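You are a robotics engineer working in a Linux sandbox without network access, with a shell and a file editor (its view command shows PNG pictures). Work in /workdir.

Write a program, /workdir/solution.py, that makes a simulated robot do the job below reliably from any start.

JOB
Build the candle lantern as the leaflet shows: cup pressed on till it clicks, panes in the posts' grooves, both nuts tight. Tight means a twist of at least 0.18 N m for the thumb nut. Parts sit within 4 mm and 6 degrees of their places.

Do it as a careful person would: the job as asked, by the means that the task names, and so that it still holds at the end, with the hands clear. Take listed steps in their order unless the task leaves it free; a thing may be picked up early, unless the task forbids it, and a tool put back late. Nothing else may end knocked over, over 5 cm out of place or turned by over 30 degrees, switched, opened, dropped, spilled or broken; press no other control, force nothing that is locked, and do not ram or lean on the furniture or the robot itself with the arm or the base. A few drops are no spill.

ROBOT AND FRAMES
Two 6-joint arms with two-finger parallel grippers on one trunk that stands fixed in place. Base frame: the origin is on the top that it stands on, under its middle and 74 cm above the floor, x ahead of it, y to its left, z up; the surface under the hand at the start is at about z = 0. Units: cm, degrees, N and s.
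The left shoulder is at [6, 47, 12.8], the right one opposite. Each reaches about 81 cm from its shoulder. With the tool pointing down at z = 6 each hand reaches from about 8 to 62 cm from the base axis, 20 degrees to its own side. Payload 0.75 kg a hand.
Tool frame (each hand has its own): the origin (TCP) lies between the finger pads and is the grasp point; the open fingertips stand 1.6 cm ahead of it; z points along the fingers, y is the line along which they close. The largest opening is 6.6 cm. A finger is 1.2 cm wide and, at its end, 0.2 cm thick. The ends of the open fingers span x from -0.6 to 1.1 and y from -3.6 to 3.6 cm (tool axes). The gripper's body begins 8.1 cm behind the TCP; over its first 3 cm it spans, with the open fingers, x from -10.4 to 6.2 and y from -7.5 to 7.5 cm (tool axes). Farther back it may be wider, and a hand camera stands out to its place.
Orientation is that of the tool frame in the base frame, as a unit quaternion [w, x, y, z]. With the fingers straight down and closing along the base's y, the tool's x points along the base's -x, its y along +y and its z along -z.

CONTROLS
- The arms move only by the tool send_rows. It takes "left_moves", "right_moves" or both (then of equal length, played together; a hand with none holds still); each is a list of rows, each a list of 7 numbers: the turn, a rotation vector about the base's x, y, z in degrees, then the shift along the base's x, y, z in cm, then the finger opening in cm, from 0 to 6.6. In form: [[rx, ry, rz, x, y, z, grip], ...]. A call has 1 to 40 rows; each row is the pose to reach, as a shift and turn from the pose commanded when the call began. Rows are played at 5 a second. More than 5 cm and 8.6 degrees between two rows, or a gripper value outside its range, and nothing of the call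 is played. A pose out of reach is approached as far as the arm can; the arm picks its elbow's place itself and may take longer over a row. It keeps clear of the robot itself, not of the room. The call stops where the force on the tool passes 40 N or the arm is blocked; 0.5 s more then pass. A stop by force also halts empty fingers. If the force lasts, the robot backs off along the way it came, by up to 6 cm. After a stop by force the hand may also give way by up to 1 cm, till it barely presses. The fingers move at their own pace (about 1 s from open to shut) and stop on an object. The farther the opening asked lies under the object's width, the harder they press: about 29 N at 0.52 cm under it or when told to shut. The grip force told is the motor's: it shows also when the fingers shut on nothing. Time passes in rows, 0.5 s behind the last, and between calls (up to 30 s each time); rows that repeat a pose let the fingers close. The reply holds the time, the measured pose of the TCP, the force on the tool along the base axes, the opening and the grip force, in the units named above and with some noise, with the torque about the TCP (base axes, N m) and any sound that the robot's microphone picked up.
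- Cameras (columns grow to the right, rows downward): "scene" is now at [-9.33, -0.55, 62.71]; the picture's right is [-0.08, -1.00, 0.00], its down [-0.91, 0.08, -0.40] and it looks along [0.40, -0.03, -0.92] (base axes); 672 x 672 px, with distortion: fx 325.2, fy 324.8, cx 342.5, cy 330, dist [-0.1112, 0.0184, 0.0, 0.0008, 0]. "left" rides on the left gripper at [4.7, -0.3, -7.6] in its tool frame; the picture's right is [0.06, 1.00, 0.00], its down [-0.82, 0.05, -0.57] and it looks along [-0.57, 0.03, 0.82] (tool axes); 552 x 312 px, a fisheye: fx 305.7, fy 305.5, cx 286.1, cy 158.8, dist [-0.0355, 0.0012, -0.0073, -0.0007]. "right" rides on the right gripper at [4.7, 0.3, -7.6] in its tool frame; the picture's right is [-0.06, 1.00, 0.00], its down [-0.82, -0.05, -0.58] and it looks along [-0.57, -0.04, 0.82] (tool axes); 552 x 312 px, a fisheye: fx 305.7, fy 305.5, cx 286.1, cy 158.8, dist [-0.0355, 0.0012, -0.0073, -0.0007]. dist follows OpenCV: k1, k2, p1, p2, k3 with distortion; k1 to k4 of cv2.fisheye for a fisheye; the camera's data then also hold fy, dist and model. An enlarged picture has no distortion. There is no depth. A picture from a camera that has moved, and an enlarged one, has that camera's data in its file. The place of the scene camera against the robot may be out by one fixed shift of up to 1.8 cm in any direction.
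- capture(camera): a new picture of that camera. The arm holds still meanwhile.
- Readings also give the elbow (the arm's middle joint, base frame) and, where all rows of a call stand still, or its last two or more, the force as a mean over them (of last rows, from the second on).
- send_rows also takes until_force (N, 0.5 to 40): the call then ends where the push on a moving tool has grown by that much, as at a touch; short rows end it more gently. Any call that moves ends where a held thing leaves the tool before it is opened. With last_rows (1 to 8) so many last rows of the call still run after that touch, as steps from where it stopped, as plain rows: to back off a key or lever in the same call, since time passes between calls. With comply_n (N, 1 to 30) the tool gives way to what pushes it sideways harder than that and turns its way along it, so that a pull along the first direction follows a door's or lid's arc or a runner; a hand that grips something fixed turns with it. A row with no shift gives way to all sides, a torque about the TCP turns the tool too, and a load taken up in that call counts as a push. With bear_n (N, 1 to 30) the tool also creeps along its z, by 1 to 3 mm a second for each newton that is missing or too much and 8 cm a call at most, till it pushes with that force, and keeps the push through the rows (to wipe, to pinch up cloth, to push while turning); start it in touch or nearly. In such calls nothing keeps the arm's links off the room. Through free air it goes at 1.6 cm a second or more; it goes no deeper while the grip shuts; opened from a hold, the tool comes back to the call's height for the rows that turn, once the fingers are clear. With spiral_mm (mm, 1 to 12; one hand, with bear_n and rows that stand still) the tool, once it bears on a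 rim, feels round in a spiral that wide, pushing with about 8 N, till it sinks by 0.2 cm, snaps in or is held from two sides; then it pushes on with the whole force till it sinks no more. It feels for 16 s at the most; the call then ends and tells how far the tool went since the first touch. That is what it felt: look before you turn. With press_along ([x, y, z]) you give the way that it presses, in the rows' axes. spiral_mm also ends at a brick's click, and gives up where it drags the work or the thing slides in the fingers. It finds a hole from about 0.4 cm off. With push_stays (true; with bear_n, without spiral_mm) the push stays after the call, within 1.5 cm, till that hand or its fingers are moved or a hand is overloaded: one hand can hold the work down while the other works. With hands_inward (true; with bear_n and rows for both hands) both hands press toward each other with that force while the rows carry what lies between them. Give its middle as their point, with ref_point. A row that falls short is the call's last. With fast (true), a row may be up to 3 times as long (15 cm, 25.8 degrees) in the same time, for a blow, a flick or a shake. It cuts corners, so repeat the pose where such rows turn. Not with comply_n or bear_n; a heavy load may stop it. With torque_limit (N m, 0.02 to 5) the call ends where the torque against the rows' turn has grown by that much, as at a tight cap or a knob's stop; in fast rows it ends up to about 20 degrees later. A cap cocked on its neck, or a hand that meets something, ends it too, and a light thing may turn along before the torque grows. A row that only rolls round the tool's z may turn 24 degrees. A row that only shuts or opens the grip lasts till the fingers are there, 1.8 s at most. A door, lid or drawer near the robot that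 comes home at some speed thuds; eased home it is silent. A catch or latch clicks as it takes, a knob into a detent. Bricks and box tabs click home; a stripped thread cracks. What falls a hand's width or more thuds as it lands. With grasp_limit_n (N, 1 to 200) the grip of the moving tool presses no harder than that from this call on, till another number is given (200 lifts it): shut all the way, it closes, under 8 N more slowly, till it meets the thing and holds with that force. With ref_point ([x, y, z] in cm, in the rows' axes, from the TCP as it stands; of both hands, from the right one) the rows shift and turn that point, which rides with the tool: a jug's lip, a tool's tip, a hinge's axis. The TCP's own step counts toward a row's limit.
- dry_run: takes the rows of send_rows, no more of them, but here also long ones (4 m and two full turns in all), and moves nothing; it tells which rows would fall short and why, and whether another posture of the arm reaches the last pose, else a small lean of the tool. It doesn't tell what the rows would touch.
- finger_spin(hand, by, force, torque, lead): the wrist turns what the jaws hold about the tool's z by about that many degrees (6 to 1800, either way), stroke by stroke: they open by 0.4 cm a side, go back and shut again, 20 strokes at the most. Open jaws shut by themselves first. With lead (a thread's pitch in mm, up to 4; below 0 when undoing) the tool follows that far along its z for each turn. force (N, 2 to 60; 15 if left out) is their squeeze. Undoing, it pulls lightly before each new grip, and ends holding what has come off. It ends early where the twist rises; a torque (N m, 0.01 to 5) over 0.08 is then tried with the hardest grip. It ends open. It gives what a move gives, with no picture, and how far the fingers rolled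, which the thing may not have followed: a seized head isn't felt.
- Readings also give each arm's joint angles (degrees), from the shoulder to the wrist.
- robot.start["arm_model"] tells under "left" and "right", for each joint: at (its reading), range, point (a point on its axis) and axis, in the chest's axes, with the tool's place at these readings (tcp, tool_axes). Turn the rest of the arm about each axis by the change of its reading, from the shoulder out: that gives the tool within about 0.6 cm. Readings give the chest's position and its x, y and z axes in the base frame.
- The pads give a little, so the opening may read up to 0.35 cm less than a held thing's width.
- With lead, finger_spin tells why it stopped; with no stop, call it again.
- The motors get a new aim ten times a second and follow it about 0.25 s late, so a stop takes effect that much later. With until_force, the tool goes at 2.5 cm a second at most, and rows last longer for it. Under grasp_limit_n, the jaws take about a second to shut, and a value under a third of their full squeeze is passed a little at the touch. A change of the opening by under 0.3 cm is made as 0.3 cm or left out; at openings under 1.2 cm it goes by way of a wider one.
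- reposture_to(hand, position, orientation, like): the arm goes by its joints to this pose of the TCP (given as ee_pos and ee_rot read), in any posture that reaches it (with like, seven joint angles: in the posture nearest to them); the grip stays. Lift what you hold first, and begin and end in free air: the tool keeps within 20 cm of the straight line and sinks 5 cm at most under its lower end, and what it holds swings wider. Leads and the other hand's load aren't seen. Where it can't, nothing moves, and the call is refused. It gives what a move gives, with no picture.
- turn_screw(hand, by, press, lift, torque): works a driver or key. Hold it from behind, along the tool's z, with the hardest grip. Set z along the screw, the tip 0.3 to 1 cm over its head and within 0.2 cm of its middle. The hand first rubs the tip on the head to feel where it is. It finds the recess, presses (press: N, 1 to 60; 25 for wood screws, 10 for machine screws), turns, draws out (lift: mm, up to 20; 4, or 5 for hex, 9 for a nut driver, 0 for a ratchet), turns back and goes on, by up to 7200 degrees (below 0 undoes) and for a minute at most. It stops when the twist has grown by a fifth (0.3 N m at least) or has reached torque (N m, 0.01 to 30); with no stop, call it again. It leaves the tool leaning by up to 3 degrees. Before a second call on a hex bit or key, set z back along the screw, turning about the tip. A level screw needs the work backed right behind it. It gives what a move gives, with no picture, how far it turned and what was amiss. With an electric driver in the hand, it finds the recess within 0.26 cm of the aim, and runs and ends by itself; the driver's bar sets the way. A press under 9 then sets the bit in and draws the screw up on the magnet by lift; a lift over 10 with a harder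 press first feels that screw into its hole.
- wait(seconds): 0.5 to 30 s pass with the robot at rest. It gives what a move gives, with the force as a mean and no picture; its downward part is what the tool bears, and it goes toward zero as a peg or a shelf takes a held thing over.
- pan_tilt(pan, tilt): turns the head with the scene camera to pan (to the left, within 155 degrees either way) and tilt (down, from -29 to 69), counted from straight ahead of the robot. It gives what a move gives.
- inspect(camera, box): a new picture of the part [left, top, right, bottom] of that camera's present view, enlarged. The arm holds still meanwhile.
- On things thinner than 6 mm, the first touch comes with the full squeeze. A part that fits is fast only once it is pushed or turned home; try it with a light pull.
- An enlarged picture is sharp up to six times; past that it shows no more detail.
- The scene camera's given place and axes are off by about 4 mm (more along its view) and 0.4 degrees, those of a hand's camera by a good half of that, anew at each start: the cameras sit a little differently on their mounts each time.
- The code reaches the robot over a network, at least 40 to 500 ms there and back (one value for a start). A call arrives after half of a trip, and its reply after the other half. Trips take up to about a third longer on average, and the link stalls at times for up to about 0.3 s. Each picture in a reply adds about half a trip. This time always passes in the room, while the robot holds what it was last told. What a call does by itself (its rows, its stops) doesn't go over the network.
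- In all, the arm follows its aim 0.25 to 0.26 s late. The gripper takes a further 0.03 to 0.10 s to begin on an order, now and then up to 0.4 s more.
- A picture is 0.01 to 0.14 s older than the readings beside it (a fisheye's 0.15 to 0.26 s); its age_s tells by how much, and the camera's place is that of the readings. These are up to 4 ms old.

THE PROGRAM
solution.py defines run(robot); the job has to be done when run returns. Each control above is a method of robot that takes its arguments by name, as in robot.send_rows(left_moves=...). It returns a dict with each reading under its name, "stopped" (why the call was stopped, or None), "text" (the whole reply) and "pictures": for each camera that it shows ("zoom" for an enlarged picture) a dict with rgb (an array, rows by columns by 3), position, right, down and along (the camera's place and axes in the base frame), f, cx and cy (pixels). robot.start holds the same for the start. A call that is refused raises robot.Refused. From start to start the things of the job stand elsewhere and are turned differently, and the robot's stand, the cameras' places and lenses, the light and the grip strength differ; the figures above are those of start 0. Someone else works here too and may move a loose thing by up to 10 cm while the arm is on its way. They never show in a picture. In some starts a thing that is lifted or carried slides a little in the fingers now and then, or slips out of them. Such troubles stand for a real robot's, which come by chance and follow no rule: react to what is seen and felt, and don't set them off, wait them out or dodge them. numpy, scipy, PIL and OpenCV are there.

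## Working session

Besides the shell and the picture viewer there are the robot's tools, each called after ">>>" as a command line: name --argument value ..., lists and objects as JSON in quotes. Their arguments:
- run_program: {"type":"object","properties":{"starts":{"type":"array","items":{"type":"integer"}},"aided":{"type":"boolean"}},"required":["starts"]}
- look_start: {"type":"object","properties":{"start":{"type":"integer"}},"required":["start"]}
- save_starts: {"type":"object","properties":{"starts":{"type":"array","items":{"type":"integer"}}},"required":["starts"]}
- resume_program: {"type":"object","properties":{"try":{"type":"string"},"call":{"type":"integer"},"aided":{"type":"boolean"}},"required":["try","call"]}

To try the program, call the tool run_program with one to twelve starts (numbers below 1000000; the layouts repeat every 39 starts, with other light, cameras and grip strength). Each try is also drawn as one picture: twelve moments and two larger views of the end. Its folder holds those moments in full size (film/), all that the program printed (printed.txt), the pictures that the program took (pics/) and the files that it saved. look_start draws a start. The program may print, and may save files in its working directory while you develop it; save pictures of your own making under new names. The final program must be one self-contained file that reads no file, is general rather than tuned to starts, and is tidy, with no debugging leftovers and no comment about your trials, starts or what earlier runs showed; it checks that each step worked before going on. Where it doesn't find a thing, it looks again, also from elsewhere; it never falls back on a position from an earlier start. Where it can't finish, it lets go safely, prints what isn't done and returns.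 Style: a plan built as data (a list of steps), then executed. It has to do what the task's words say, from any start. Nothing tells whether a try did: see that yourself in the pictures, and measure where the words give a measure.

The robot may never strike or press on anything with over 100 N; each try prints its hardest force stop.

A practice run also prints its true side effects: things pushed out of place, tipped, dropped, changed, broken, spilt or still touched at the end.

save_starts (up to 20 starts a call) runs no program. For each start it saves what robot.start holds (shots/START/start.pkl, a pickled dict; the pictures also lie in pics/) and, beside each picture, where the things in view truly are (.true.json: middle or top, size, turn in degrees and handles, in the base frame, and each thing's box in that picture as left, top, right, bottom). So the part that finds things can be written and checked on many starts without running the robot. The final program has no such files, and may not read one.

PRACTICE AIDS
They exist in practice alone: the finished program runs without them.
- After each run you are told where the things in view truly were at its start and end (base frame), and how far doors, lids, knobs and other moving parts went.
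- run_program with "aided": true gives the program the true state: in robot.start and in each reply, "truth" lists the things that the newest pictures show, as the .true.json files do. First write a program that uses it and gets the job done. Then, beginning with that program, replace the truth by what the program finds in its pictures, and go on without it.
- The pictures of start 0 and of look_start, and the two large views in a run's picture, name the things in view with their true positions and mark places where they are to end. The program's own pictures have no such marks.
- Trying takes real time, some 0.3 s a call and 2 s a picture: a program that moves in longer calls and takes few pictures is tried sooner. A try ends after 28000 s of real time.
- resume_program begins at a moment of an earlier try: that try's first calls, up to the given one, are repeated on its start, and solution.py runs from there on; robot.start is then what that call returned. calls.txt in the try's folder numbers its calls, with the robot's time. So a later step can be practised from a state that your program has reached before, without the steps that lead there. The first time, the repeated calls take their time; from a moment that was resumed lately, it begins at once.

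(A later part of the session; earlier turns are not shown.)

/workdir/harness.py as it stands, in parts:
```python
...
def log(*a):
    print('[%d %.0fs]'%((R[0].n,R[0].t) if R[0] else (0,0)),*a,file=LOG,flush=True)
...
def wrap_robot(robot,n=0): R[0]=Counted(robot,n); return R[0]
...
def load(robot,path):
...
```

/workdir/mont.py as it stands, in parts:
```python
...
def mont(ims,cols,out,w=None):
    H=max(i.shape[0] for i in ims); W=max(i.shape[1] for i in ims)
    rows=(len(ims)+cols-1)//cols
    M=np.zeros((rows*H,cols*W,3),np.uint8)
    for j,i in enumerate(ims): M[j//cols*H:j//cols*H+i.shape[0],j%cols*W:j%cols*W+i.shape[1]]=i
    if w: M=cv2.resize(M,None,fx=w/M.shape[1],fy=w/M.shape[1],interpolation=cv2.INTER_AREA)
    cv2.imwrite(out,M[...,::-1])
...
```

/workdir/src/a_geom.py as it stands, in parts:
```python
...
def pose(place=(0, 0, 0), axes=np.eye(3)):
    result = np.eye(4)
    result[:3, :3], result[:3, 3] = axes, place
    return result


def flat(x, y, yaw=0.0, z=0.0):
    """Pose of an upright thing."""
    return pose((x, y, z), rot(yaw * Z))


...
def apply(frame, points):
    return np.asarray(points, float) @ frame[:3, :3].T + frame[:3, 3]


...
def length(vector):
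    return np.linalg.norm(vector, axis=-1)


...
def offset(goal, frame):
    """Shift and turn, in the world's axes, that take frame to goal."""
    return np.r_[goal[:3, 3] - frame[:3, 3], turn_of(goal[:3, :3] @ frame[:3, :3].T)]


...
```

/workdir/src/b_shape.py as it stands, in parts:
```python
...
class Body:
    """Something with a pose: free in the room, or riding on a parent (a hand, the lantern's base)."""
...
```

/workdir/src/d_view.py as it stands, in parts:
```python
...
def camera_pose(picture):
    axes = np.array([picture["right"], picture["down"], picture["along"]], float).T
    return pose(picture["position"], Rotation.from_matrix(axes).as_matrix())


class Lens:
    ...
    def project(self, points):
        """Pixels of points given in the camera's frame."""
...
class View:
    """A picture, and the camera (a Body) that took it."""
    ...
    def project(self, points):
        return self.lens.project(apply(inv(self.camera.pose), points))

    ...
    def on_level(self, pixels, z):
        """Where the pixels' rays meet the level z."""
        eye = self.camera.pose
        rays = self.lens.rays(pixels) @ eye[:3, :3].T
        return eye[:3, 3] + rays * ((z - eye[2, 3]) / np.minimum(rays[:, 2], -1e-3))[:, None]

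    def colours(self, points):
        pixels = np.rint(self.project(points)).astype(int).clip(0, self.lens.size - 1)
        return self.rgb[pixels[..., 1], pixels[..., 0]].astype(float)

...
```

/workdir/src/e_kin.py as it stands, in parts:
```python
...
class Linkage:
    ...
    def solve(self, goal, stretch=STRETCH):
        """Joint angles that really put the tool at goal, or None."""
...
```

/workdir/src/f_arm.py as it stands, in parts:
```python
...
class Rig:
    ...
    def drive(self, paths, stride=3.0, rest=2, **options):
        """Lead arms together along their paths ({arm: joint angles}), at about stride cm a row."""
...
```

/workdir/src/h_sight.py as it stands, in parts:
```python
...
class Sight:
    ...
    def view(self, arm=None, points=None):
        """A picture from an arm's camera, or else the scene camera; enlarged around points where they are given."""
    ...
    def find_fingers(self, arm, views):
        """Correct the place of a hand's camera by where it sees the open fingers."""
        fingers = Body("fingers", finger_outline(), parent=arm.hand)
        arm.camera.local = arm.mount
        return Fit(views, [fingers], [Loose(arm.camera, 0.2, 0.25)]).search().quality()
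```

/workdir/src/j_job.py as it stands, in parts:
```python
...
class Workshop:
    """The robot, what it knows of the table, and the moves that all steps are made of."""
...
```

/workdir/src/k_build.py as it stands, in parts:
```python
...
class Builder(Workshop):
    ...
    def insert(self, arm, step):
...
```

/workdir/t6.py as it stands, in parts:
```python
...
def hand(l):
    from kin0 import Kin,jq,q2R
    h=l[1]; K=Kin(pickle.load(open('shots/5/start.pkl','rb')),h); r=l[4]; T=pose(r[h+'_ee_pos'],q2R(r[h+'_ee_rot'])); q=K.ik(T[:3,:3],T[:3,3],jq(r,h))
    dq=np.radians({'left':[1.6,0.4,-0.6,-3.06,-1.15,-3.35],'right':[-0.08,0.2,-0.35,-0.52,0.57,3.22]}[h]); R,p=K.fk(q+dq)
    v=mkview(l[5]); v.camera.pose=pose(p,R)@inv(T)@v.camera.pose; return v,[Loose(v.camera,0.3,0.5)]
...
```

```bash
cd /workdir && cat runs/016_start5/solution.py; echo ------; cat runs/031_start5/solution.py; echo -----; cat t17.py t18.py; python t17.py; ls pics | tail -30
```

```text
import sys; sys.path.insert(0,'/workdir')
from harness import *
def run(robot):
    robot=wrap_robot(robot); shop=Workshop(robot); rig=shop.rig; S=shop.sight
    fv={a:[View(robot.start['pictures'][a.side],a.camera)] for a in shop.arms}
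    rig.drive({a:[a.linkage.solve(pose(np.r_[a.hand.place[:2]*0.85+a.linkage.shoulder[:2]*0.15,31],a.hand.pose[:3,:3])),PARKED] for a in shop.arms})
    for a in shop.arms:
        fv[a].append(S.view(a)); log('fingers',S.find_fingers(a,fv[a]),offset(a.camera.local,a.mount))
    robot.pan_tilt(pan=0,tilt=62)
    p=robot.capture(camera='scene')['pictures']['scene']; S.head.pose=camera_pose(p); seed(shop,robot.truth)
    big=[shop.base,*shop.parts(TOP_FRAME),*shop.parts(POST_RACK),*shop.parts(PANE_RACK)]
    whole=View(p,S.head)
    for b in big+[p for p in shop.parts() if p.parent is None and p not in big]: S.measure(None,[whole],[b],[on_table(b,1.0,1.5)])
    views=[S.view(None,apply(b.pose,b.shape.cloud)) for b in big]
    S.measure(None,views,big,[Loose(S.head,(0,0,0.8),(0.5,0.5,0)),*[on_table(b,1,1) for b in big]],False)
    S.measure(None,views,big,[Loose(S.head,(0,0,0.8),(0.5,0.5,0)),*[on_table(b,1,1) for b in big]],False)
    for b in [p for p in shop.parts() if p.parent is None and p not in big]: S.measure(None,[whole],[b],[on_table(b,0.5,1.5)])
    for b in shop.parts(): log(b.name,fmt(b.pose))
    for a,rack in zip(shop.arms,big[2:]):
        shop.calibrate(a,shop.base,(0,-80,80,160)); shop.calibrate(a,big[1] if a is shop.left else rack,(0,90)); shop.park(a)
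        log(a.linkage.errors, np.sqrt(np.diag(a.linkage.doubt)))
    save(shop,'calibrated')
    for part,goal in((shop.parts(CANDLE)[0],flat(24,-19.5)),(shop.parts(NUT)[0],flat(18,-33))):
        t=time.time(); c,arm,grip,goal=shop.ways(part,[goal],2.5)[0]; log('way',c,arm.side,time.time()-t)
        shop.pick(arm,part,grip); log('width',arm.width,fmt(part.pose))
        S.measure(None,[S.view(arm)],[part],[shop.in_hand(arm)]); show_truth(part.name)
        tool=goal@inv(part.local)
        shop.go(arm,arm.linkage.solve(shifted(tool,2.5*Z)))
        S.measure(None,[S.view(arm)],[part],[shop.in_hand(arm)]); show_truth(part.name)
        rig.slide(arm,shifted(tool,0.8*Z)); log('left',rig.creep(arm,shifted(tool,-1*Z),step=0.25),fmt(part.pose),arm.force)
        shop.release(arm); shop.spot(arm,part,0.2); show_truth(part.name); log(fmt(part.pose))
    shop.park(); save(shop,'cleared')
    shop.carry_base(flat(21,4,30)); shop.park()
    S.measure(None,[S.view(None,outline_points([shop.base]))],[shop.base],[on_table(shop.base,0.5,2)]); show_truth('base'); log(fmt(shop.base.pose))
    save(shop,'carried')
------
import sys; sys.path.insert(0,'/workdir')
from harness import *
def run(robot):
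    shop=load(robot,'030_start5/state_791.pkl'); rig=shop.rig; S=shop.sight; VERBOSE[0]=0; self=shop
    arm=shop.right; K=arm.linkage; n1=[p for p in shop.parts(NUT) if p.parent][0]
    rig.slide(arm,NUT.clear_of(arm.hand.pose,2))
    step=shop.plan[14]; part=[p for p in shop.parts(NUT) if not p.parent][0]
    cost, arm, grip, goal = self.ways(part, [self.base.pose @ step.seat], step.entries[0] + 1.2)[0]
    step.turn = inv(self.base.pose @ step.seat) @ goal
    log(cost,arm.side,fmt(inv(shop.base.pose)@goal@grip))
    self.pick(arm, part, grip)
    def tool(height, shift=np.zeros(3)): return self.seat_of(step) @ pose(shift + height * Z) @ inv(part.local)
    def look(slack): self.look_at_work(arm, part, slack, np.vstack([outline_points([part]), outline_points([shop.plan[10].part])]))
    self.go(arm, arm.linkage.solve(tool(step.entries[0] + 1.2))); look(1.0)
    rig.slide(arm, tool(step.entries[0] + 0.6), 0.5); look(0.4); show_truth('nut')
    rig.settle(arm,tool(step.entries[0] + 0.4),part.local[:3,3],0.06)
    left=rig.creep(arm,tool(0),part.local[:3,3],0.25); log(left)
    part.attach(shop.base); arm.held=None; rig.grip([arm],3.4)
    def centre(part,z):
        x=np.sign(part.local[0,3]); tool=shop.base.pose@pose((8.5*x,0,z+2.0),hand_down(90+90*x)); rig.slide(arm,tool); rig.settle(arm,tool,within=0.08); rig.drive({arm:[arm.joints]}); return arm.joints.copy()
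    def snug(tag):
        for s in range(6):
            for k in range(14):
                r=rig.roll(arm,[(0,0.0)]*2*(k==0)+[(5,0.0),(0,0.0)])
                log(tag,s,k,'w',arm.width,'M',r['right_moment'][2],'lag %.2f'%(arm.aim-arm.joints)[5],'q %.1f'%arm.joints[5])
                if r['right_moment'][2]>0.34:
                    rig.roll(arm,[(-(arm.aim-arm.joints)[5],0.0),(0,3.4),(0,3.4)]); rig.roll(arm,[(-(k+1)*5/4+10,3.4)]*4); return
            rig.roll(arm,[(0,3.4)]+[(-17.5,3.4)]*4)
    mid=centre(part,17.7); log(mid); rig.roll(arm,[(-20,3.4)]*2)
    for k in range(26):
        r=rig.roll(arm,[(0,0.0),(0,0.0)]+[(20,0.0)]*4+[(0,0.0)])
        if k>20: log(k,'w',arm.width,'M',r['right_moment'],'F',arm.force,'q',arm.joints-mid,r['stopped'])
        if k%9==8:
            rig.roll(arm,[(0,3.4)]+[(-20,3.4)]*2+[(0,3.4)]*2)
            shop.look_at_work(arm,part,1.5,outline_points([shop.plan[10].part])); show_truth('nut','base','frame'); log(fmt(part.local),fmt(inv(shop.base.pose)@arm.hand.pose))
            mid=centre(part,17.7-k*0.022-0.1); rig.roll(arm,[(-20,3.4)]*2)
        else: rig.roll(arm,[(0,3.4)]+[(-20,3.4)]*4)
    save(shop)
    snug('n2'); shop.look_at_work(arm,part,1.5,outline_points([shop.plan[10].part])); show_truth('nut','base','frame')
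    rig.slide(arm,NUT.clear_of(arm.hand.pose,2))
    shop.go(arm,K.solve(shop.base.pose@pose((8.5,0,22.5),hand_down(180)))); shop.look_at_work(arm,n1,1,outline_points([shop.plan[10].part]))
    centre(n1,17.2); rig.roll(arm,[(-20,3.4)]*2); save(shop)
    snug('n1'); shop.look_at_work(arm,n1,1.5,outline_points([shop.plan[10].part])); show_truth('nut','base','frame')
    rig.slide(arm,NUT.clear_of(arm.hand.pose,2)); shop.park(); save(shop)
-----
import json,glob,pickle,numpy as np
for s in range(39):
    T={}
    for f in glob.glob(f'shots/{s}/pics/*.true.json'):
        d=json.load(open(f)); d=d if isinstance(d,list) else d.get('things',d)
        for t in d: T[(t['name'],tuple(np.round(t['centre'][:2])))]=t
    g=lambda n:[t for k,t in T.items() if n in k[0]]
    p=lambda n,y=0:' '.join('%d,%d'%tuple(np.round(t['centre'][:2]))+('/%d'%(t['yaw']%180) if y else '') for t in g(n)) or '?'
    r=lambda n:'%d,%d'%tuple(np.mean([t['centre'][:2] for t in g(n)],0)) if g(n) else '?'
    print(s,'B',p('base',1),'|P',r('post'),'|G',r('pane'),'|F',p('frame',1),'|cup',p('cup'),'|can',p('beeswax'),'|H',p('hood'),'|S',p('strap',1),'|N',p('nut'),'|L',p('leaflet',1))
from harness import *
ims=[]
for s in (2,12,31,32):
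    st=pickle.load(open(f'shots/{s}/start.pkl','rb')); p=st['pictures']['scene']; v=View(p,Body('c',None,camera_pose(p)))
    g=np.mgrid[5:46:2,-40:41:2,0:1].reshape(3,-1).T
    c=v.colours(g); grey=np.median(c,0)
    rel=cv2.GaussianBlur(v.rgb.astype(np.float32),(0,0),0.7)/grey+0.05
    warm=(rel[...,0]-rel[...,2])/(rel[...,0]+rel[...,2]); lum=rel.mean(2)-0.05
    o=np.full(v.rgb.shape,128,np.uint8); o[lum<0.6]=(0,0,255); o[lum<0.45]=(0,0,120);o[lum>1.6]=255; o[warm>0.12]=(255,200,0); o[warm>0.22]=(255,0,0); o[(rel[...,1]/rel[...,0])>1.13]=(0,255,0)
    ims+=[v.rgb[100:560],o[100:560]]
mont(ims,4,'pics/m.png',1900)
for s in range(39):
    st=pickle.load(open(f'shots/{s}/start.pkl','rb')); print(s,np.round(st['left_ee_pos']),np.round(st['right_ee_pos']),np.round(st['pictures']['scene']['position']),round(st['pictures']['scene']['f']),np.round(st['arm_model']['left']['point'][1],1),end=' ; ' if s%2==0 else '\n')
0 B 28,0/5 |P 37,27 |G 35,-26 |F 9,26/14 |cup 26,17 |can 12,5 |H 7,-32 |S 24,-38/93 |N 12,-4 22,-21 |L ?
1 B 33,12/84 |P 47,37 |G 45,-16 |F 32,40/88 |cup 36,-7 |can 19,33 |H 16,-1 |S 29,-32/44 |N 54,-32 48,-38 |L ?
2 B 30,9/179 |P 42,32 |G 40,-21 |F 18,29/176 |cup 7,-15 |can 47,-21 |H 28,-15 |S 37,-40/152 |N 15,-32 22,-30 |L ?
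3 B 38,10/91 |P 47,37 |G 45,-16 |F 29,44/96 |cup 55,11 |can 20,4 |H 18,-25 |S 32,-18/100 |N 38,23 24,-12 |L ?
4 B 39,10/90 |P 47,37 |G 45,-16 |F 24,32/98 |cup 32,-9 |can 16,2 |H 16,-34 |S 37,-3/0 |N 28,18 26,-18 |L ?
5 B 31,-1/17 |P 42,22 |G 40,-31 |F 14,27/23 |cup 13,-19 |can 14,-1 |H 25,-27 |S 30,-45/88 |N 24,-13 43,-50 |L ?
6 B 28,-1/114 |P 37,27 |G 35,-26 |F 13,29/17 |cup 10,10 |can 0,-21 |H 9,-9 |S 27,-43/156 |N 6,-27 22,-28 |L ?
7 B 40,10/90 |P 47,37 |G 45,-16 |F 31,37/106 |cup 24,20 |can 28,3 |H 31,-7 |S 24,-18/162 |N 55,6 42,-38 |L ?
8 B 41,2/82 |P 42,27 |G 40,-26 |F 13,23/71 |cup 24,0 |can 30,-26 |H 6,-22 |S 24,-20/87 |N 31,-16 48,-22 |L ?
9 B 38,9/85 |P 47,37 |G 45,-16 |F 23,30/175 |cup 13,10 |can 23,15 |H 31,-16 |S 7,-13/174 |N 50,-1 22,-20 |L ?
10 B 27,6/17 |P 47,27 |G 45,-26 |F 25,37/55 |cup 48,3 |can 20,-25 |H 31,-24 |S 56,-26/90 |N 23,-31 42,-13 |L ?
11 B 46,-3/66 |P 47,27 |G 45,-26 |F 26,29/106 |cup 41,17 |can 23,-26 |H 19,-1 |S 46,-45/167 |N 30,-16 57,-21 |L ?
12 B 45,6/92 |P 47,37 |G 45,-16 |F 33,35/81 |cup 30,18 |can 31,6 |H 27,-2 |S 55,-21/85 |N 32,-26 16,-25 |L ?
13 B 42,5/59 |P 42,37 |G 40,-16 |F 24,43/87 |cup 26,-2 |can 38,34 |H 10,-11 |S 26,-32/1 |N 20,4 31,-20 |L ?
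14 B 46,2/67 |P 47,27 |G 45,-26 |F 24,30/136 |cup 17,10 |can 17,-12 |H 25,-29 |S 36,-46/179 |N 32,-38 63,-18 |L ?
15 B 43,9/100 |P 42,32 |G 40,-21 |F 19,22/4 |cup 34,44 |can 10,-17 |H 23,-34 |S 18,2/64 |N 50,-17 30,-8 |L ?
16 B 45,5/178 |P 47,27 |G 45,-26 |F 19,28/104 |cup 16,6 |can 18,-19 |H 26,-8 |S 28,-47/99 |N 62,-29 48,-11 |L ?
17 B 41,3/103 |P 47,27 |G 45,-26 |F 24,28/110 |cup 25,11 |can 26,-26 |H 28,-18 |S 33,-49/5 |N 35,-33 24,-3 |L ?
18 B 43,5/167 |P 47,27 |G 45,-26 |F 21,28/133 |cup 50,-10 |can 21,1 |H 42,-47 |S 26,-30/112 |N 15,2 29,-44 |L ?
19 B 32,1/148 |P 37,27 |G 35,-26 |F 16,30/17 |cup 14,1 |can 10,-9 |H 0,-31 |S 25,-39/88 |N 44,-31 25,-21 |L ?
20 B 45,-6/76 |P 47,17 |G 45,-36 |F 26,29/12 |cup 31,14 |can 24,-14 |H 23,-24 |S 42,-57/179 |N 45,-23 34,-50 |L ?
21 B 35,4/77 |P 42,32 |G 40,-21 |F 10,24/3 |cup 17,3 |can 34,-23 |H 17,-10 |S 50,-15/91 |N 8,-27 3,-22 |L ?
22 B 28,6/93 |P 32,32 |G 30,-21 |F 0,26/134 |cup 15,-17 |can 28,-9 |H 5,-19 |S 13,-31/174 |N 17,-6 16,9 |L ?
23 B 43,12/22 |P 47,37 |G 45,-16 |F 25,38/73 |cup 18,14 |can 28,-34 |H 29,-24 |S 28,-4/4 |N 33,-14 13,-4 |L ?
24 B 30,13/90 |P 47,37 |G 45,-16 |F 31,40/94 |cup 17,6 |can 32,-1 |H 17,-12 |S 43,-35/32 |N 42,-4 56,-12 |L ?
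25 B 34,2/1 |P 37,27 |G 35,-26 |F 7,21/137 |cup 11,2 |can 16,-31 |H 3,-30 |S 27,-45/127 |N 43,-8 21,-22 |L ?
26 B 41,8/94 |P 47,37 |G 45,-16 |F 34,48/13 |cup 37,25 |can 21,17 |H 31,-22 |S 49,-32/24 |N 53,6 30,12 |L ?
27 B 45,7/103 |P 47,37 |G 45,-16 |F 35,32/93 |cup 29,9 |can 33,17 |H 18,-16 |S 36,-26/91 |N 28,-23 9,-20 |L ?
28 B 43,7/69 |P 47,37 |G 45,-16 |F 27,41/0 |cup 16,5 |can 30,6 |H 16,-31 |S 32,-22/79 |N 16,-15 39,-38 |L ?
29 B 45,6/103 |P 47,37 |G 45,-16 |F 32,42/9 |cup 21,-5 |can 26,-24 |H 32,-13 |S 44,-39/67 |N 35,-27 14,-18 |L ?
30 B 44,-1/54 |P 47,27 |G 45,-26 |F 19,28/118 |cup 15,3 |can 19,-34 |H 23,-10 |S 36,-30/87 |N 7,-11 28,-26 |L ?
31 B 35,-1/16 |P 42,22 |G 40,-31 |F 16,30/8 |cup 14,-14 |can 26,-18 |H 41,-17 |S 53,-48/11 |N 21,-24 27,-41 |L ?
32 B 34,13/100 |P 42,37 |G 40,-16 |F 12,24/6 |cup 52,27 |can 29,-2 |H 49,11 |S 11,-32/7 |N 10,-15 37,-36 |L ?
33 B 40,3/163 |P 42,32 |G 40,-21 |F 17,31/21 |cup 22,14 |can 8,-21 |H 13,-12 |S 13,-32/2 |N 15,-5 21,-2 |L ?
34 B 46,10/129 |P 47,37 |G 45,-16 |F 28,33/7 |cup 28,18 |can 24,9 |H 28,-4 |S 24,-36/91 |N 37,-14 19,-31 |L ?
35 B 44,2/96 |P 42,32 |G 40,-21 |F 14,25/154 |cup 31,11 |can 30,1 |H 26,-7 |S 26,-34/85 |N 42,-39 6,-28 |L ?
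36 B 34,6/146 |P 42,32 |G 40,-21 |F 27,34/87 |cup 13,18 |can 25,-27 |H 12,-20 |S 46,-38/169 |N 13,-11 50,-21 |L ?
37 B 44,3/168 |P 47,37 |G 45,-16 |F 25,33/156 |cup 23,12 |can 30,10 |H 14,-25 |S 35,-30/96 |N 17,-11 24,-30 |L ?
38 B 33,17/85 |P 47,37 |G 45,-16 |F 30,41/99 |cup 32,-10 |can 14,13 |H 49,6 |S 26,-24/155 |N 26,-2 43,-32 |L ?
leaf.png
m.png
m0.png
m1.png
m2.png
parts.png
```

View /workdir/start0/pics/000_scene.png

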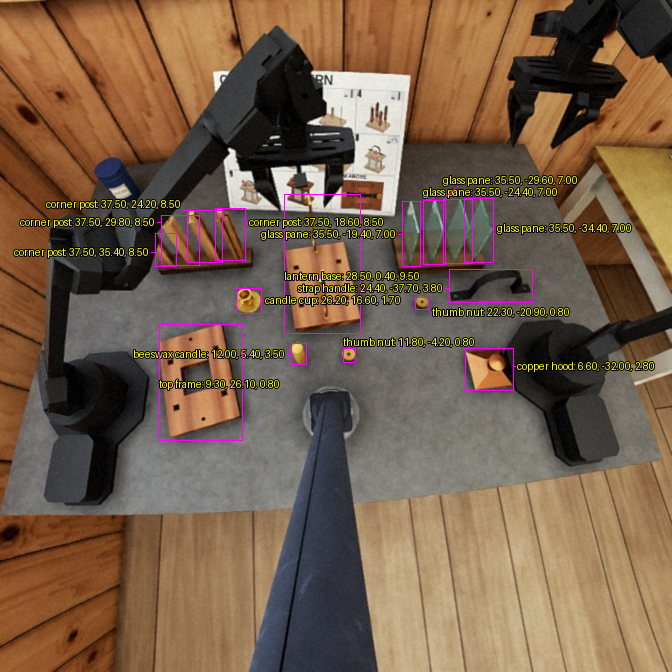

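```bash
cd /workdir && cat > solution.py <<'EOF'
import sys; sys.path.insert(0,'/workdir')
from harness import *
def run(robot):
    t0=time.time()
    robot=wrap_robot(robot); shop=Workshop(robot); rig=shop.rig; S=shop.sight
    fv={a:[View(robot.start['pictures'][a.side],a.camera)] for a in shop.arms}
    paths={}
    for a in shop.arms:
        out=(a.hand.place-a.linkage.shoulder)*[1,1,0]
        place=a.linkage.shoulder*[1,1,0]+out*min(1,41/length(out))+31*Z
        paths[a]=[a.linkage.solve(pose(place,a.hand.pose[:3,:3])),PARKED]
    log(paths)
    rig.drive(paths)
    D={'start':robot.start,'reply':rig.reply}
    for a in shop.arms:
        fv[a].append(S.view(a)); log('fingers',S.find_fingers(a,fv[a]),offset(a.camera.local,a.mount))
    robot.pan_tilt(pan=0,tilt=62)
    D['whole']=robot.capture(camera='scene')['pictures']['scene']; D['truth']=robot.truth
    D['tiles']=[robot.inspect(camera='scene',box=[x,y,x+224,y+224])['pictures']['zoom'] for y in (90,290) for x in (24,224,424)]
    for p in [D['whole'],*D['tiles']]: p['rgb']=cv2.imencode('.jpg',p['rgb'],[1,97])[1]
    for p in D['start']['pictures'].values(): p['rgb']=cv2.imencode('.jpg',p['rgb'],[1,90])[1]
    pickle.dump(D,open('survey.pkl','wb'))
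    print('wall',t0,time.time()-t0)
EOF
df -h /workdir | tail -1
```

```text
/dev/vda        252G  2.0G   80G   3% /
```

>>> run_program --starts '[39,41,42,71]' --aided true

```text
start 39: the program ran to its end; ended at 14 s after 11 calls; force stops 0; side effects: none; picture: runs/032_start39/film.png
truly, at the start (base frame, cm): lantern base middle [28.5, 0.4, 9.5], turned 5.0 degrees; beeswax candle middle [12.0, 5.4, 3.5], turned -111.0 degrees; corner post middle [37.5, 35.4, 8.5], turned -90.0 degrees; glass pane middle [35.5, -19.4, 7.0], turned 0.0 degrees; corner post middle [37.5, 29.8, 8.5], turned 0.0 degrees; glass pane middle [35.5, -24.4, 7.0], turned 0.0 degrees; corner post middle [37.5, 24.2, 8.5], turned -90.0 degrees; glass pane middle [35.5, -29.6, 7.0], turned 0.0 degrees; corner post middle [37.5, 18.6, 8.5], turned 180.0 degrees; glass pane middle [35.5, -34.4, 7.0], turned 0.0 degrees; top frame middle [9.3, 26.1, 0.8], turned 14.0 degrees; copper hood middle [6.6, -32.0, 2.8], turned 91.0 degrees; strap handle middle [24.4, -37.7, 3.8], turned -87.0 degrees; candle cup middle [26.2, 16.6, 1.7], turned 82.0 degrees; thumb nut middle [11.8, -4.2, 0.8], turned -74.0 degrees; thumb nut middle [22.3, -20.9, 0.8], turned -57.0 degrees
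truly, at the end (base frame, cm): lantern base middle [28.5, 0.4, 9.5], turned 5.0 degrees; beeswax candle middle [12.0, 5.4, 3.5], turned -111.0 degrees; corner post middle [37.5, 35.4, 8.5], turned -90.0 degrees; glass pane middle [35.5, -19.4, 7.0], turned 0.0 degrees; corner post middle [37.5, 29.8, 8.5], turned 0.0 degrees; glass pane middle [35.5, -24.4, 7.0], turned 0.0 degrees; corner post middle [37.5, 24.2, 8.5], turned -90.0 degrees; glass pane middle [35.5, -29.6, 7.0], turned 0.0 degrees; corner post middle [37.5, 18.6, 8.5], turned 180.0 degrees; glass pane middle [35.5, -34.4, 7.0], turned 0.0 degrees; top frame middle [9.3, 26.1, 0.8], turned 14.0 degrees; copper hood middle [6.6, -32.0, 2.8], turned 91.0 degrees; strap handle middle [24.4, -37.7, 3.8], turned -87.0 degrees; candle cup middle [26.2, 16.6, 1.7], turned 82.0 degrees; thumb nut middle [11.8, -4.2, 0.8], turned -74.0 degrees; thumb nut middle [22.3, -20.9, 0.8], turned -57.0 degrees
wall 1798764171.9481604 15.157346725463867

start 41: the program ran to its end; ended at 11 s after 11 calls; force stops 0; side effects: none; picture: runs/032_start41/film.png
truly, at the start (base frame, cm): lantern base middle [29.5, 9.0, 9.5], turned -1.0 degrees; beeswax candle middle [47.4, -20.9, 3.5], turned -68.0 degrees; corner post middle [42.5, 40.4, 8.5], turned -90.0 degrees; glass pane middle [40.5, -14.4, 7.0], turned 0.0 degrees; corner post middle [42.5, 34.8, 8.5], turned 0.0 degrees; glass pane middle [40.5, -19.4, 7.0], turned 0.0 degrees; corner post middle [42.5, 29.2, 8.5], turned -90.0 degrees; glass pane middle [40.5, -24.6, 7.0], turned 0.0 degrees; corner post middle [42.5, 23.6, 8.5], turned 180.0 degrees; glass pane middle [40.5, -29.4, 7.0], turned 0.0 degrees; top frame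 middle [18.1, 28.8, 0.8], turned 176.0 degrees; copper hood middle [28.1, -14.6, 2.8], turned 20.0 degrees; strap handle middle [37.3, -39.6, 3.8], turned 152.0 degrees; candle cup middle [6.9, -15.4, 1.7], turned 24.0 degrees; thumb nut middle [15.0, -32.3, 0.8], turned -18.0 degrees; thumb nut middle [22.1, -30.3, 0.8], turned -139.0 degrees
truly, at the end (base frame, cm): lantern base middle [29.5, 9.0, 9.5], turned -1.0 degrees; beeswax candle middle [47.4, -20.9, 3.5], turned -68.0 degrees; corner post middle [42.5, 40.4, 8.5], turned -90.0 degrees; glass pane middle [40.5, -14.4, 7.0], turned 0.0 degrees; corner post middle [42.5, 34.8, 8.5], turned 0.0 degrees; glass pane middle [40.5, -19.4, 7.0], turned 0.0 degrees; corner post middle [42.5, 29.2, 8.5], turned -90.0 degrees; glass pane middle [40.5, -24.6, 7.0], turned 0.0 degrees; corner post middle [42.5, 23.6, 8.5], turned 180.0 degrees; glass pane middle [40.5, -29.4, 7.0], turned 0.0 degrees; top frame middle [18.1, 28.8, 0.8], turned 176.0 degrees; copper hood middle [28.1, -14.6, 2.8], turned 20.0 degrees; strap handle middle [37.3, -39.6, 3.8], turned 152.0 degrees; candle cup middle [6.9, -15.4, 1.7], turned 24.0 degrees; thumb nut middle [15.0, -32.3, 0.8], turned -18.0 degrees; thumb nut middle [22.1, -30.3, 0.8], turned -139.0 degrees
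wall 1798764172.1304924 11.459973335266113

start 42: the program ran to its end; ended at 13 s after 11 calls; force stops 0; side effects: none; picture: runs/032_start42/film.png
truly, at the start (base frame, cm): lantern base middle [37.8, 9.9, 9.5], turned -89.0 degrees; beeswax candle middle [20.2, 4.3, 3.5], turned 67.0 degrees; corner post middle [47.5, 45.4, 8.5], turned -90.0 degrees; glass pane middle [45.5, -9.4, 7.0], turned 0.0 degrees; corner post middle [47.5, 39.8, 8.5], turned 0.0 degrees; glass pane middle [45.5, -14.4, 7.0], turned 0.0 degrees; corner post middle [47.5, 34.2, 8.5], turned -90.0 degrees; glass pane middle [45.5, -19.6, 7.0], turned 0.0 degrees; corner post middle [47.5, 28.6, 8.5], turned 180.0 degrees; glass pane middle [45.5, -24.4, 7.0], turned 0.0 degrees; top frame middle [29.2, 44.3, 0.8], turned -84.0 degrees; copper hood middle [18.1, -25.0, 2.8], turned -103.0 degrees; strap handle middle [31.9, -18.5, 3.8], turned 100.0 degrees; candle cup middle [55.4, 11.0, 1.7], turned -175.0 degrees; thumb nut middle [37.8, 23.3, 0.8], turned -63.0 degrees; thumb nut middle [24.2, -11.8, 0.8], turned -30.0 degrees
truly, at the end (base frame, cm): lantern base middle [37.8, 9.9, 9.5], turned -89.0 degrees; beeswax candle middle [20.2, 4.3, 3.5], turned 67.0 degrees; corner post middle [47.5, 45.4, 8.5], turned -90.0 degrees; glass pane middle [45.5, -9.4, 7.0], turned 0.0 degrees; corner post middle [47.5, 39.8, 8.5], turned 0.0 degrees; glass pane middle [45.5, -14.4, 7.0], turned 0.0 degrees; corner post middle [47.5, 34.2, 8.5], turned -90.0 degrees; glass pane middle [45.5, -19.6, 7.0], turned 0.0 degrees; corner post middle [47.5, 28.6, 8.5], turned 180.0 degrees; glass pane middle [45.5, -24.4, 7.0], turned 0.0 degrees; top frame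 middle [29.2, 44.3, 0.8], turned -84.0 degrees; copper hood middle [18.1, -25.0, 2.8], turned -103.0 degrees; strap handle middle [31.9, -18.5, 3.8], turned 100.0 degrees; candle cup middle [55.4, 11.0, 1.7], turned -175.0 degrees; thumb nut middle [37.8, 23.3, 0.8], turned -63.0 degrees; thumb nut middle [24.2, -11.8, 0.8], turned -30.0 degrees
wall 1798764171.9544063 13.962769985198975

start 71: the program ran to its end; ended at 10 s after 11 calls; force stops 0; side effects: none; picture: runs/032_start71/film.png
truly, at the start (base frame, cm): lantern base middle [33.8, 12.9, 9.5], turned -80.0 degrees; beeswax candle middle [29.3, -2.4, 3.5], turned -146.0 degrees; corner post middle [42.5, 45.4, 8.5], turned -90.0 degrees; glass pane middle [40.5, -9.4, 7.0], turned 0.0 degrees; corner post middle [42.5, 39.8, 8.5], turned 0.0 degrees; glass pane middle [40.5, -14.4, 7.0], turned 0.0 degrees; corner post middle [42.5, 34.2, 8.5], turned -90.0 degrees; glass pane middle [40.5, -19.6, 7.0], turned 0.0 degrees; corner post middle [42.5, 28.6, 8.5], turned 180.0 degrees; glass pane middle [40.5, -24.4, 7.0], turned 0.0 degrees; top frame middle [12.5, 23.5, 0.8], turned -174.0 degrees; copper hood middle [48.7, 10.7, 2.8], turned -177.0 degrees; strap handle middle [11.3, -32.0, 3.8], turned 7.0 degrees; candle cup middle [51.5, 27.3, 1.7], turned -13.0 degrees; thumb nut middle [10.5, -14.6, 0.8], turned 154.0 degrees; thumb nut middle [37.2, -36.0, 0.8], turned 65.0 degrees
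truly, at the end (base frame, cm): lantern base middle [33.8, 12.9, 9.5], turned -80.0 degrees; beeswax candle middle [29.3, -2.4, 3.5], turned -146.0 degrees; corner post middle [42.5, 45.4, 8.5], turned -90.0 degrees; glass pane middle [40.5, -9.4, 7.0], turned 0.0 degrees; corner post middle [42.5, 39.8, 8.5], turned 0.0 degrees; glass pane middle [40.5, -14.4, 7.0], turned 0.0 degrees; corner post middle [42.5, 34.2, 8.5], turned -90.0 degrees; glass pane middle [40.5, -19.6, 7.0], turned 0.0 degrees; corner post middle [42.5, 28.6, 8.5], turned 180.0 degrees; glass pane middle [40.5, -24.4, 7.0], turned 0.0 degrees; top frame middle [12.5, 23.5, 0.8], turned -174.0 degrees; copper hood middle [48.7, 10.7, 2.8], turned -177.0 degrees; strap handle middle [11.3, -32.0, 3.8], turned 7.0 degrees; candle cup middle [51.5, 27.3, 1.7], turned -13.0 degrees; thumb nut middle [10.5, -14.6, 0.8], turned 154.0 degrees; thumb nut middle [37.2, -36.0, 0.8], turned 65.0 degrees
wall 1798764171.955769 11.179328680038452
```

```bash
cd /workdir; ls runs | tail -5
```

```text
031_start5
032_start39
032_start41
032_start42
032_start71
```

```bash
cd /workdir && cat > t19.py <<'EOF'
from harness import *
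def loadsv(s):
    D=pickle.load(open(f'runs/032_start{s}/survey.pkl','rb'))
    for p in [D['whole'],*D['tiles'],*D['start']['pictures'].values()]: p['rgb']=cv2.imdecode(p['rgb'],1)
    return D
if __name__=='__main__':
  ims=[]
  for s in (41,42,71):
    D=loadsv(s); p=D['whole']; v=View(p,Body('c',None,camera_pose(p)))
    g=np.mgrid[5:46:2,-40:41:2,0:1].reshape(3,-1).T
    c=v.colours(g); grey=np.median(c,0)
    rel=cv2.GaussianBlur(v.rgb.astype(np.float32),(0,0),0.7)/grey+0.05
    warm=(rel[...,0]-rel[...,2])/(rel[...,0]+rel[...,2]); lum=rel.mean(2)-0.05
    o=np.full(v.rgb.shape,128,np.uint8); o[lum<0.6]=(0,0,255); o[lum<0.45]=(0,0,120);o[lum>1.6]=255; o[warm>0.12]=(255,200,0); o[warm>0.22]=(255,0,0); o[(rel[...,1]/rel[...,0])>1.13]=(0,255,0)
    ims+=[v.rgb[0:520],o[0:520]]
  mont(ims,2,'pics/m.png',1344)
EOF
python t19.py; cat runs/032_start39/log.txt
```

```text
[0 0s] {<dev.Arm object at 0x7fcda71add30>: [array([-64.27,  14.54,  54.74,   0.08, 111.73, -63.9 ]), array([  0., -20.,  80.,   0., 120.,   0.])], <dev.Arm object at 0x7fcda702c050>: [array([ 25.57,  -2.37,  77.02,  -0.1 , 106.17,  25.43]), array([  0., -20.,  80.,   0., 120.,   0.])]}
[2 6s] fingers 0.9371167711057893 [-0.1  -0.1   0.04  0.37 -0.09 -0.11]
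[3 6s] fingers 0.9767629941737176 [ 0.16 -0.04  0.2  -0.16  0.02  0.02]
```

View /workdir/pics/m.png

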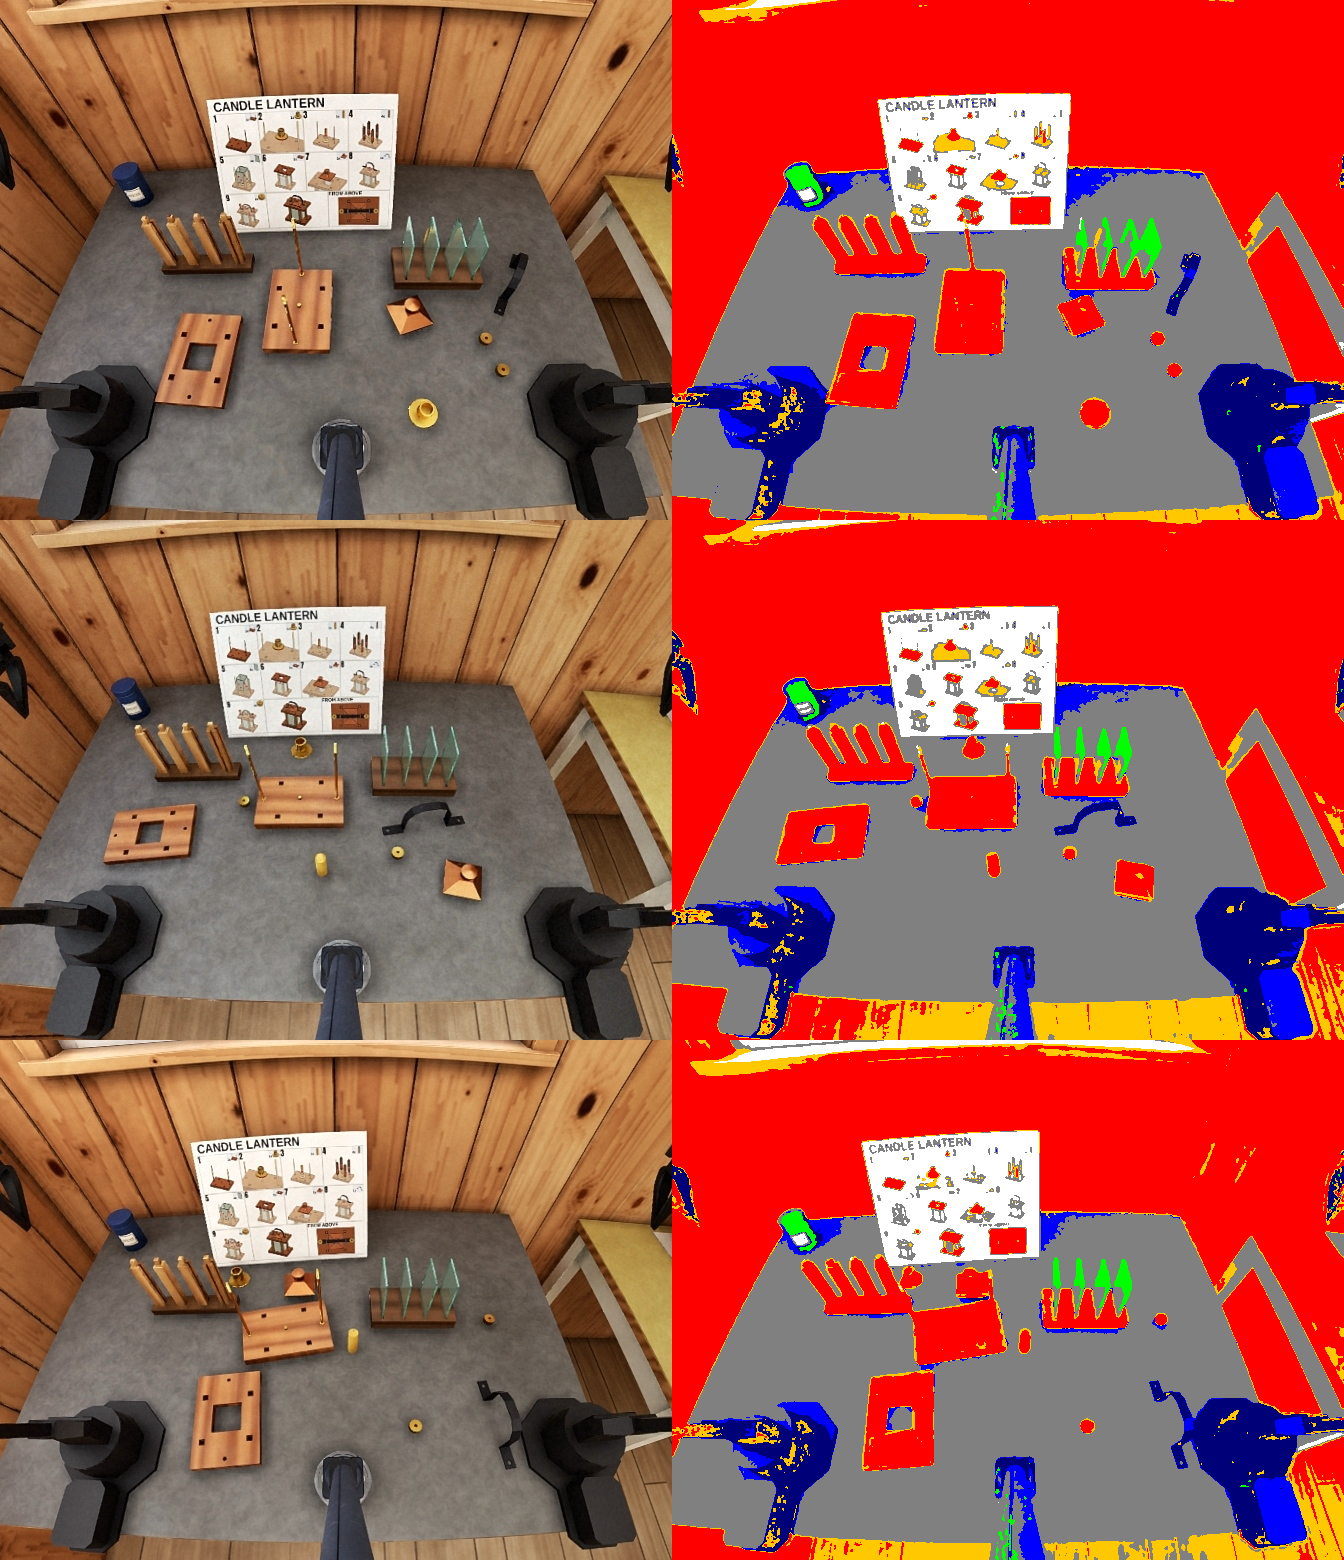

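```bash
cd /workdir && cat > t20.py <<'EOF'
from t19 import *
from scipy.optimize import least_squares
for s in (39,41,42,71):
    D=loadsv(s); p=D['whole']; v=View(p,Body('c',None,camera_pose(p)))
    g=np.mgrid[5:46:2,-40:41:2,0:1].reshape(3,-1).T
    rel=cv2.GaussianBlur(v.rgb.astype(np.float32),(0,0),0.7)/np.median(v.colours(g),0)
    m=(rel.min(2)>1.35).astype(np.uint8); m[:60]=0
    c=max(cv2.findContours(m,cv2.RETR_EXTERNAL,cv2.CHAIN_APPROX_NONE)[0],key=cv2.contourArea)[:,0]
    q=np.array([c[np.argmax(c@d)] for d in((-1,1),(1,1),(1,-1),(-1,-1))],float)
    def f(a):
        x,y,yaw,w,h,l=a; T=flat(x,y,yaw)@pose((0,0,0),rot(l*Y))
        return (v.project(apply(T,[(0,w/2,0),(0,-w/2,0),(0,-w/2,h),(0,w/2,h)]))-q).ravel()
    r=least_squares(f,[60,0,0,40,30,10]); print(s,q.ravel(),r.x,np.abs(r.fun).max())
    print(v.on_level([(100,168),(530,170),(0,495),(660,495)],0)[:,:2].ravel())
EOF
python t20.py; cat shots/0/pics/*scene*.true.json | head -c 600; ls shots/0/pics
```

```text
39 [260. 233. 413. 251. 437. 124. 256. 110.] [52.32  1.89 -9.19 42.31 30.1  29.69] 0.1866067235977198
[ 91.73  87.74  87.52 -64.76 -12.61  69.01 -12.15 -63.08]
41 [236. 230. 390. 228. 398.  95. 206. 100.] [54.88  7.93  1.15 40.21 30.46 18.2 ] 1.8035304204128693
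[ 85.54  79.83  81.98 -59.38 -10.92  65.66 -10.54 -60.01]
42 [228. 215. 379. 213. 385.  87. 210.  93.] [61.38 10.83  0.62 42.03 29.97 29.68] 0.6089538191564543
[ 87.12  82.28  83.7  -60.68 -11.53  66.64 -10.85 -60.88]
71 [217. 226. 366. 216. 366.  91. 191. 102.] [60.04 14.43  4.22 42.59 30.86 28.28] 0.2816131258110204
[ 90.68  87.    86.74 -64.04 -12.74  68.78 -12.14 -62.85]
{"time_s": 0.0, "things": [{"name": "lantern base", "centre": [28.5, 0.4, 9.5], "size": [20.0, 13.6, 19.0], "yaw": 5.0, "tilt": 0, "foot_top_z": [0.0, 19.0], "box": [284, 194, 360, 333]}, {"name": "beeswax candle", "centre": [12.0, 5.4, 3.5], "size": [2.1, 2.0, 7.0], "yaw": -111.0, "tilt": 0, "foot_top_z": [0.0, 7.0], "box": [291, 343, 306, 364]}, {"name": "corner post", "centre": [37.5, 35.4, 8.5], "size": [2.2, 2.2, 16.0], "yaw": -90.0, "tilt": 0, "foot_top_z": [0.5, 16.5], "box": [155, 233, 176, 266]}, {"name": "glass pane", "centre": [35.5, -19.4, 7.0], "size": [8.3, 0.3, 12.9], "yaw": 0.0000_left.json
000_left.png
000_left.true.json
000_right.json
000_right.png
000_right.true.json
000_scene.json
000_scene.png
000_scene.true.json
```

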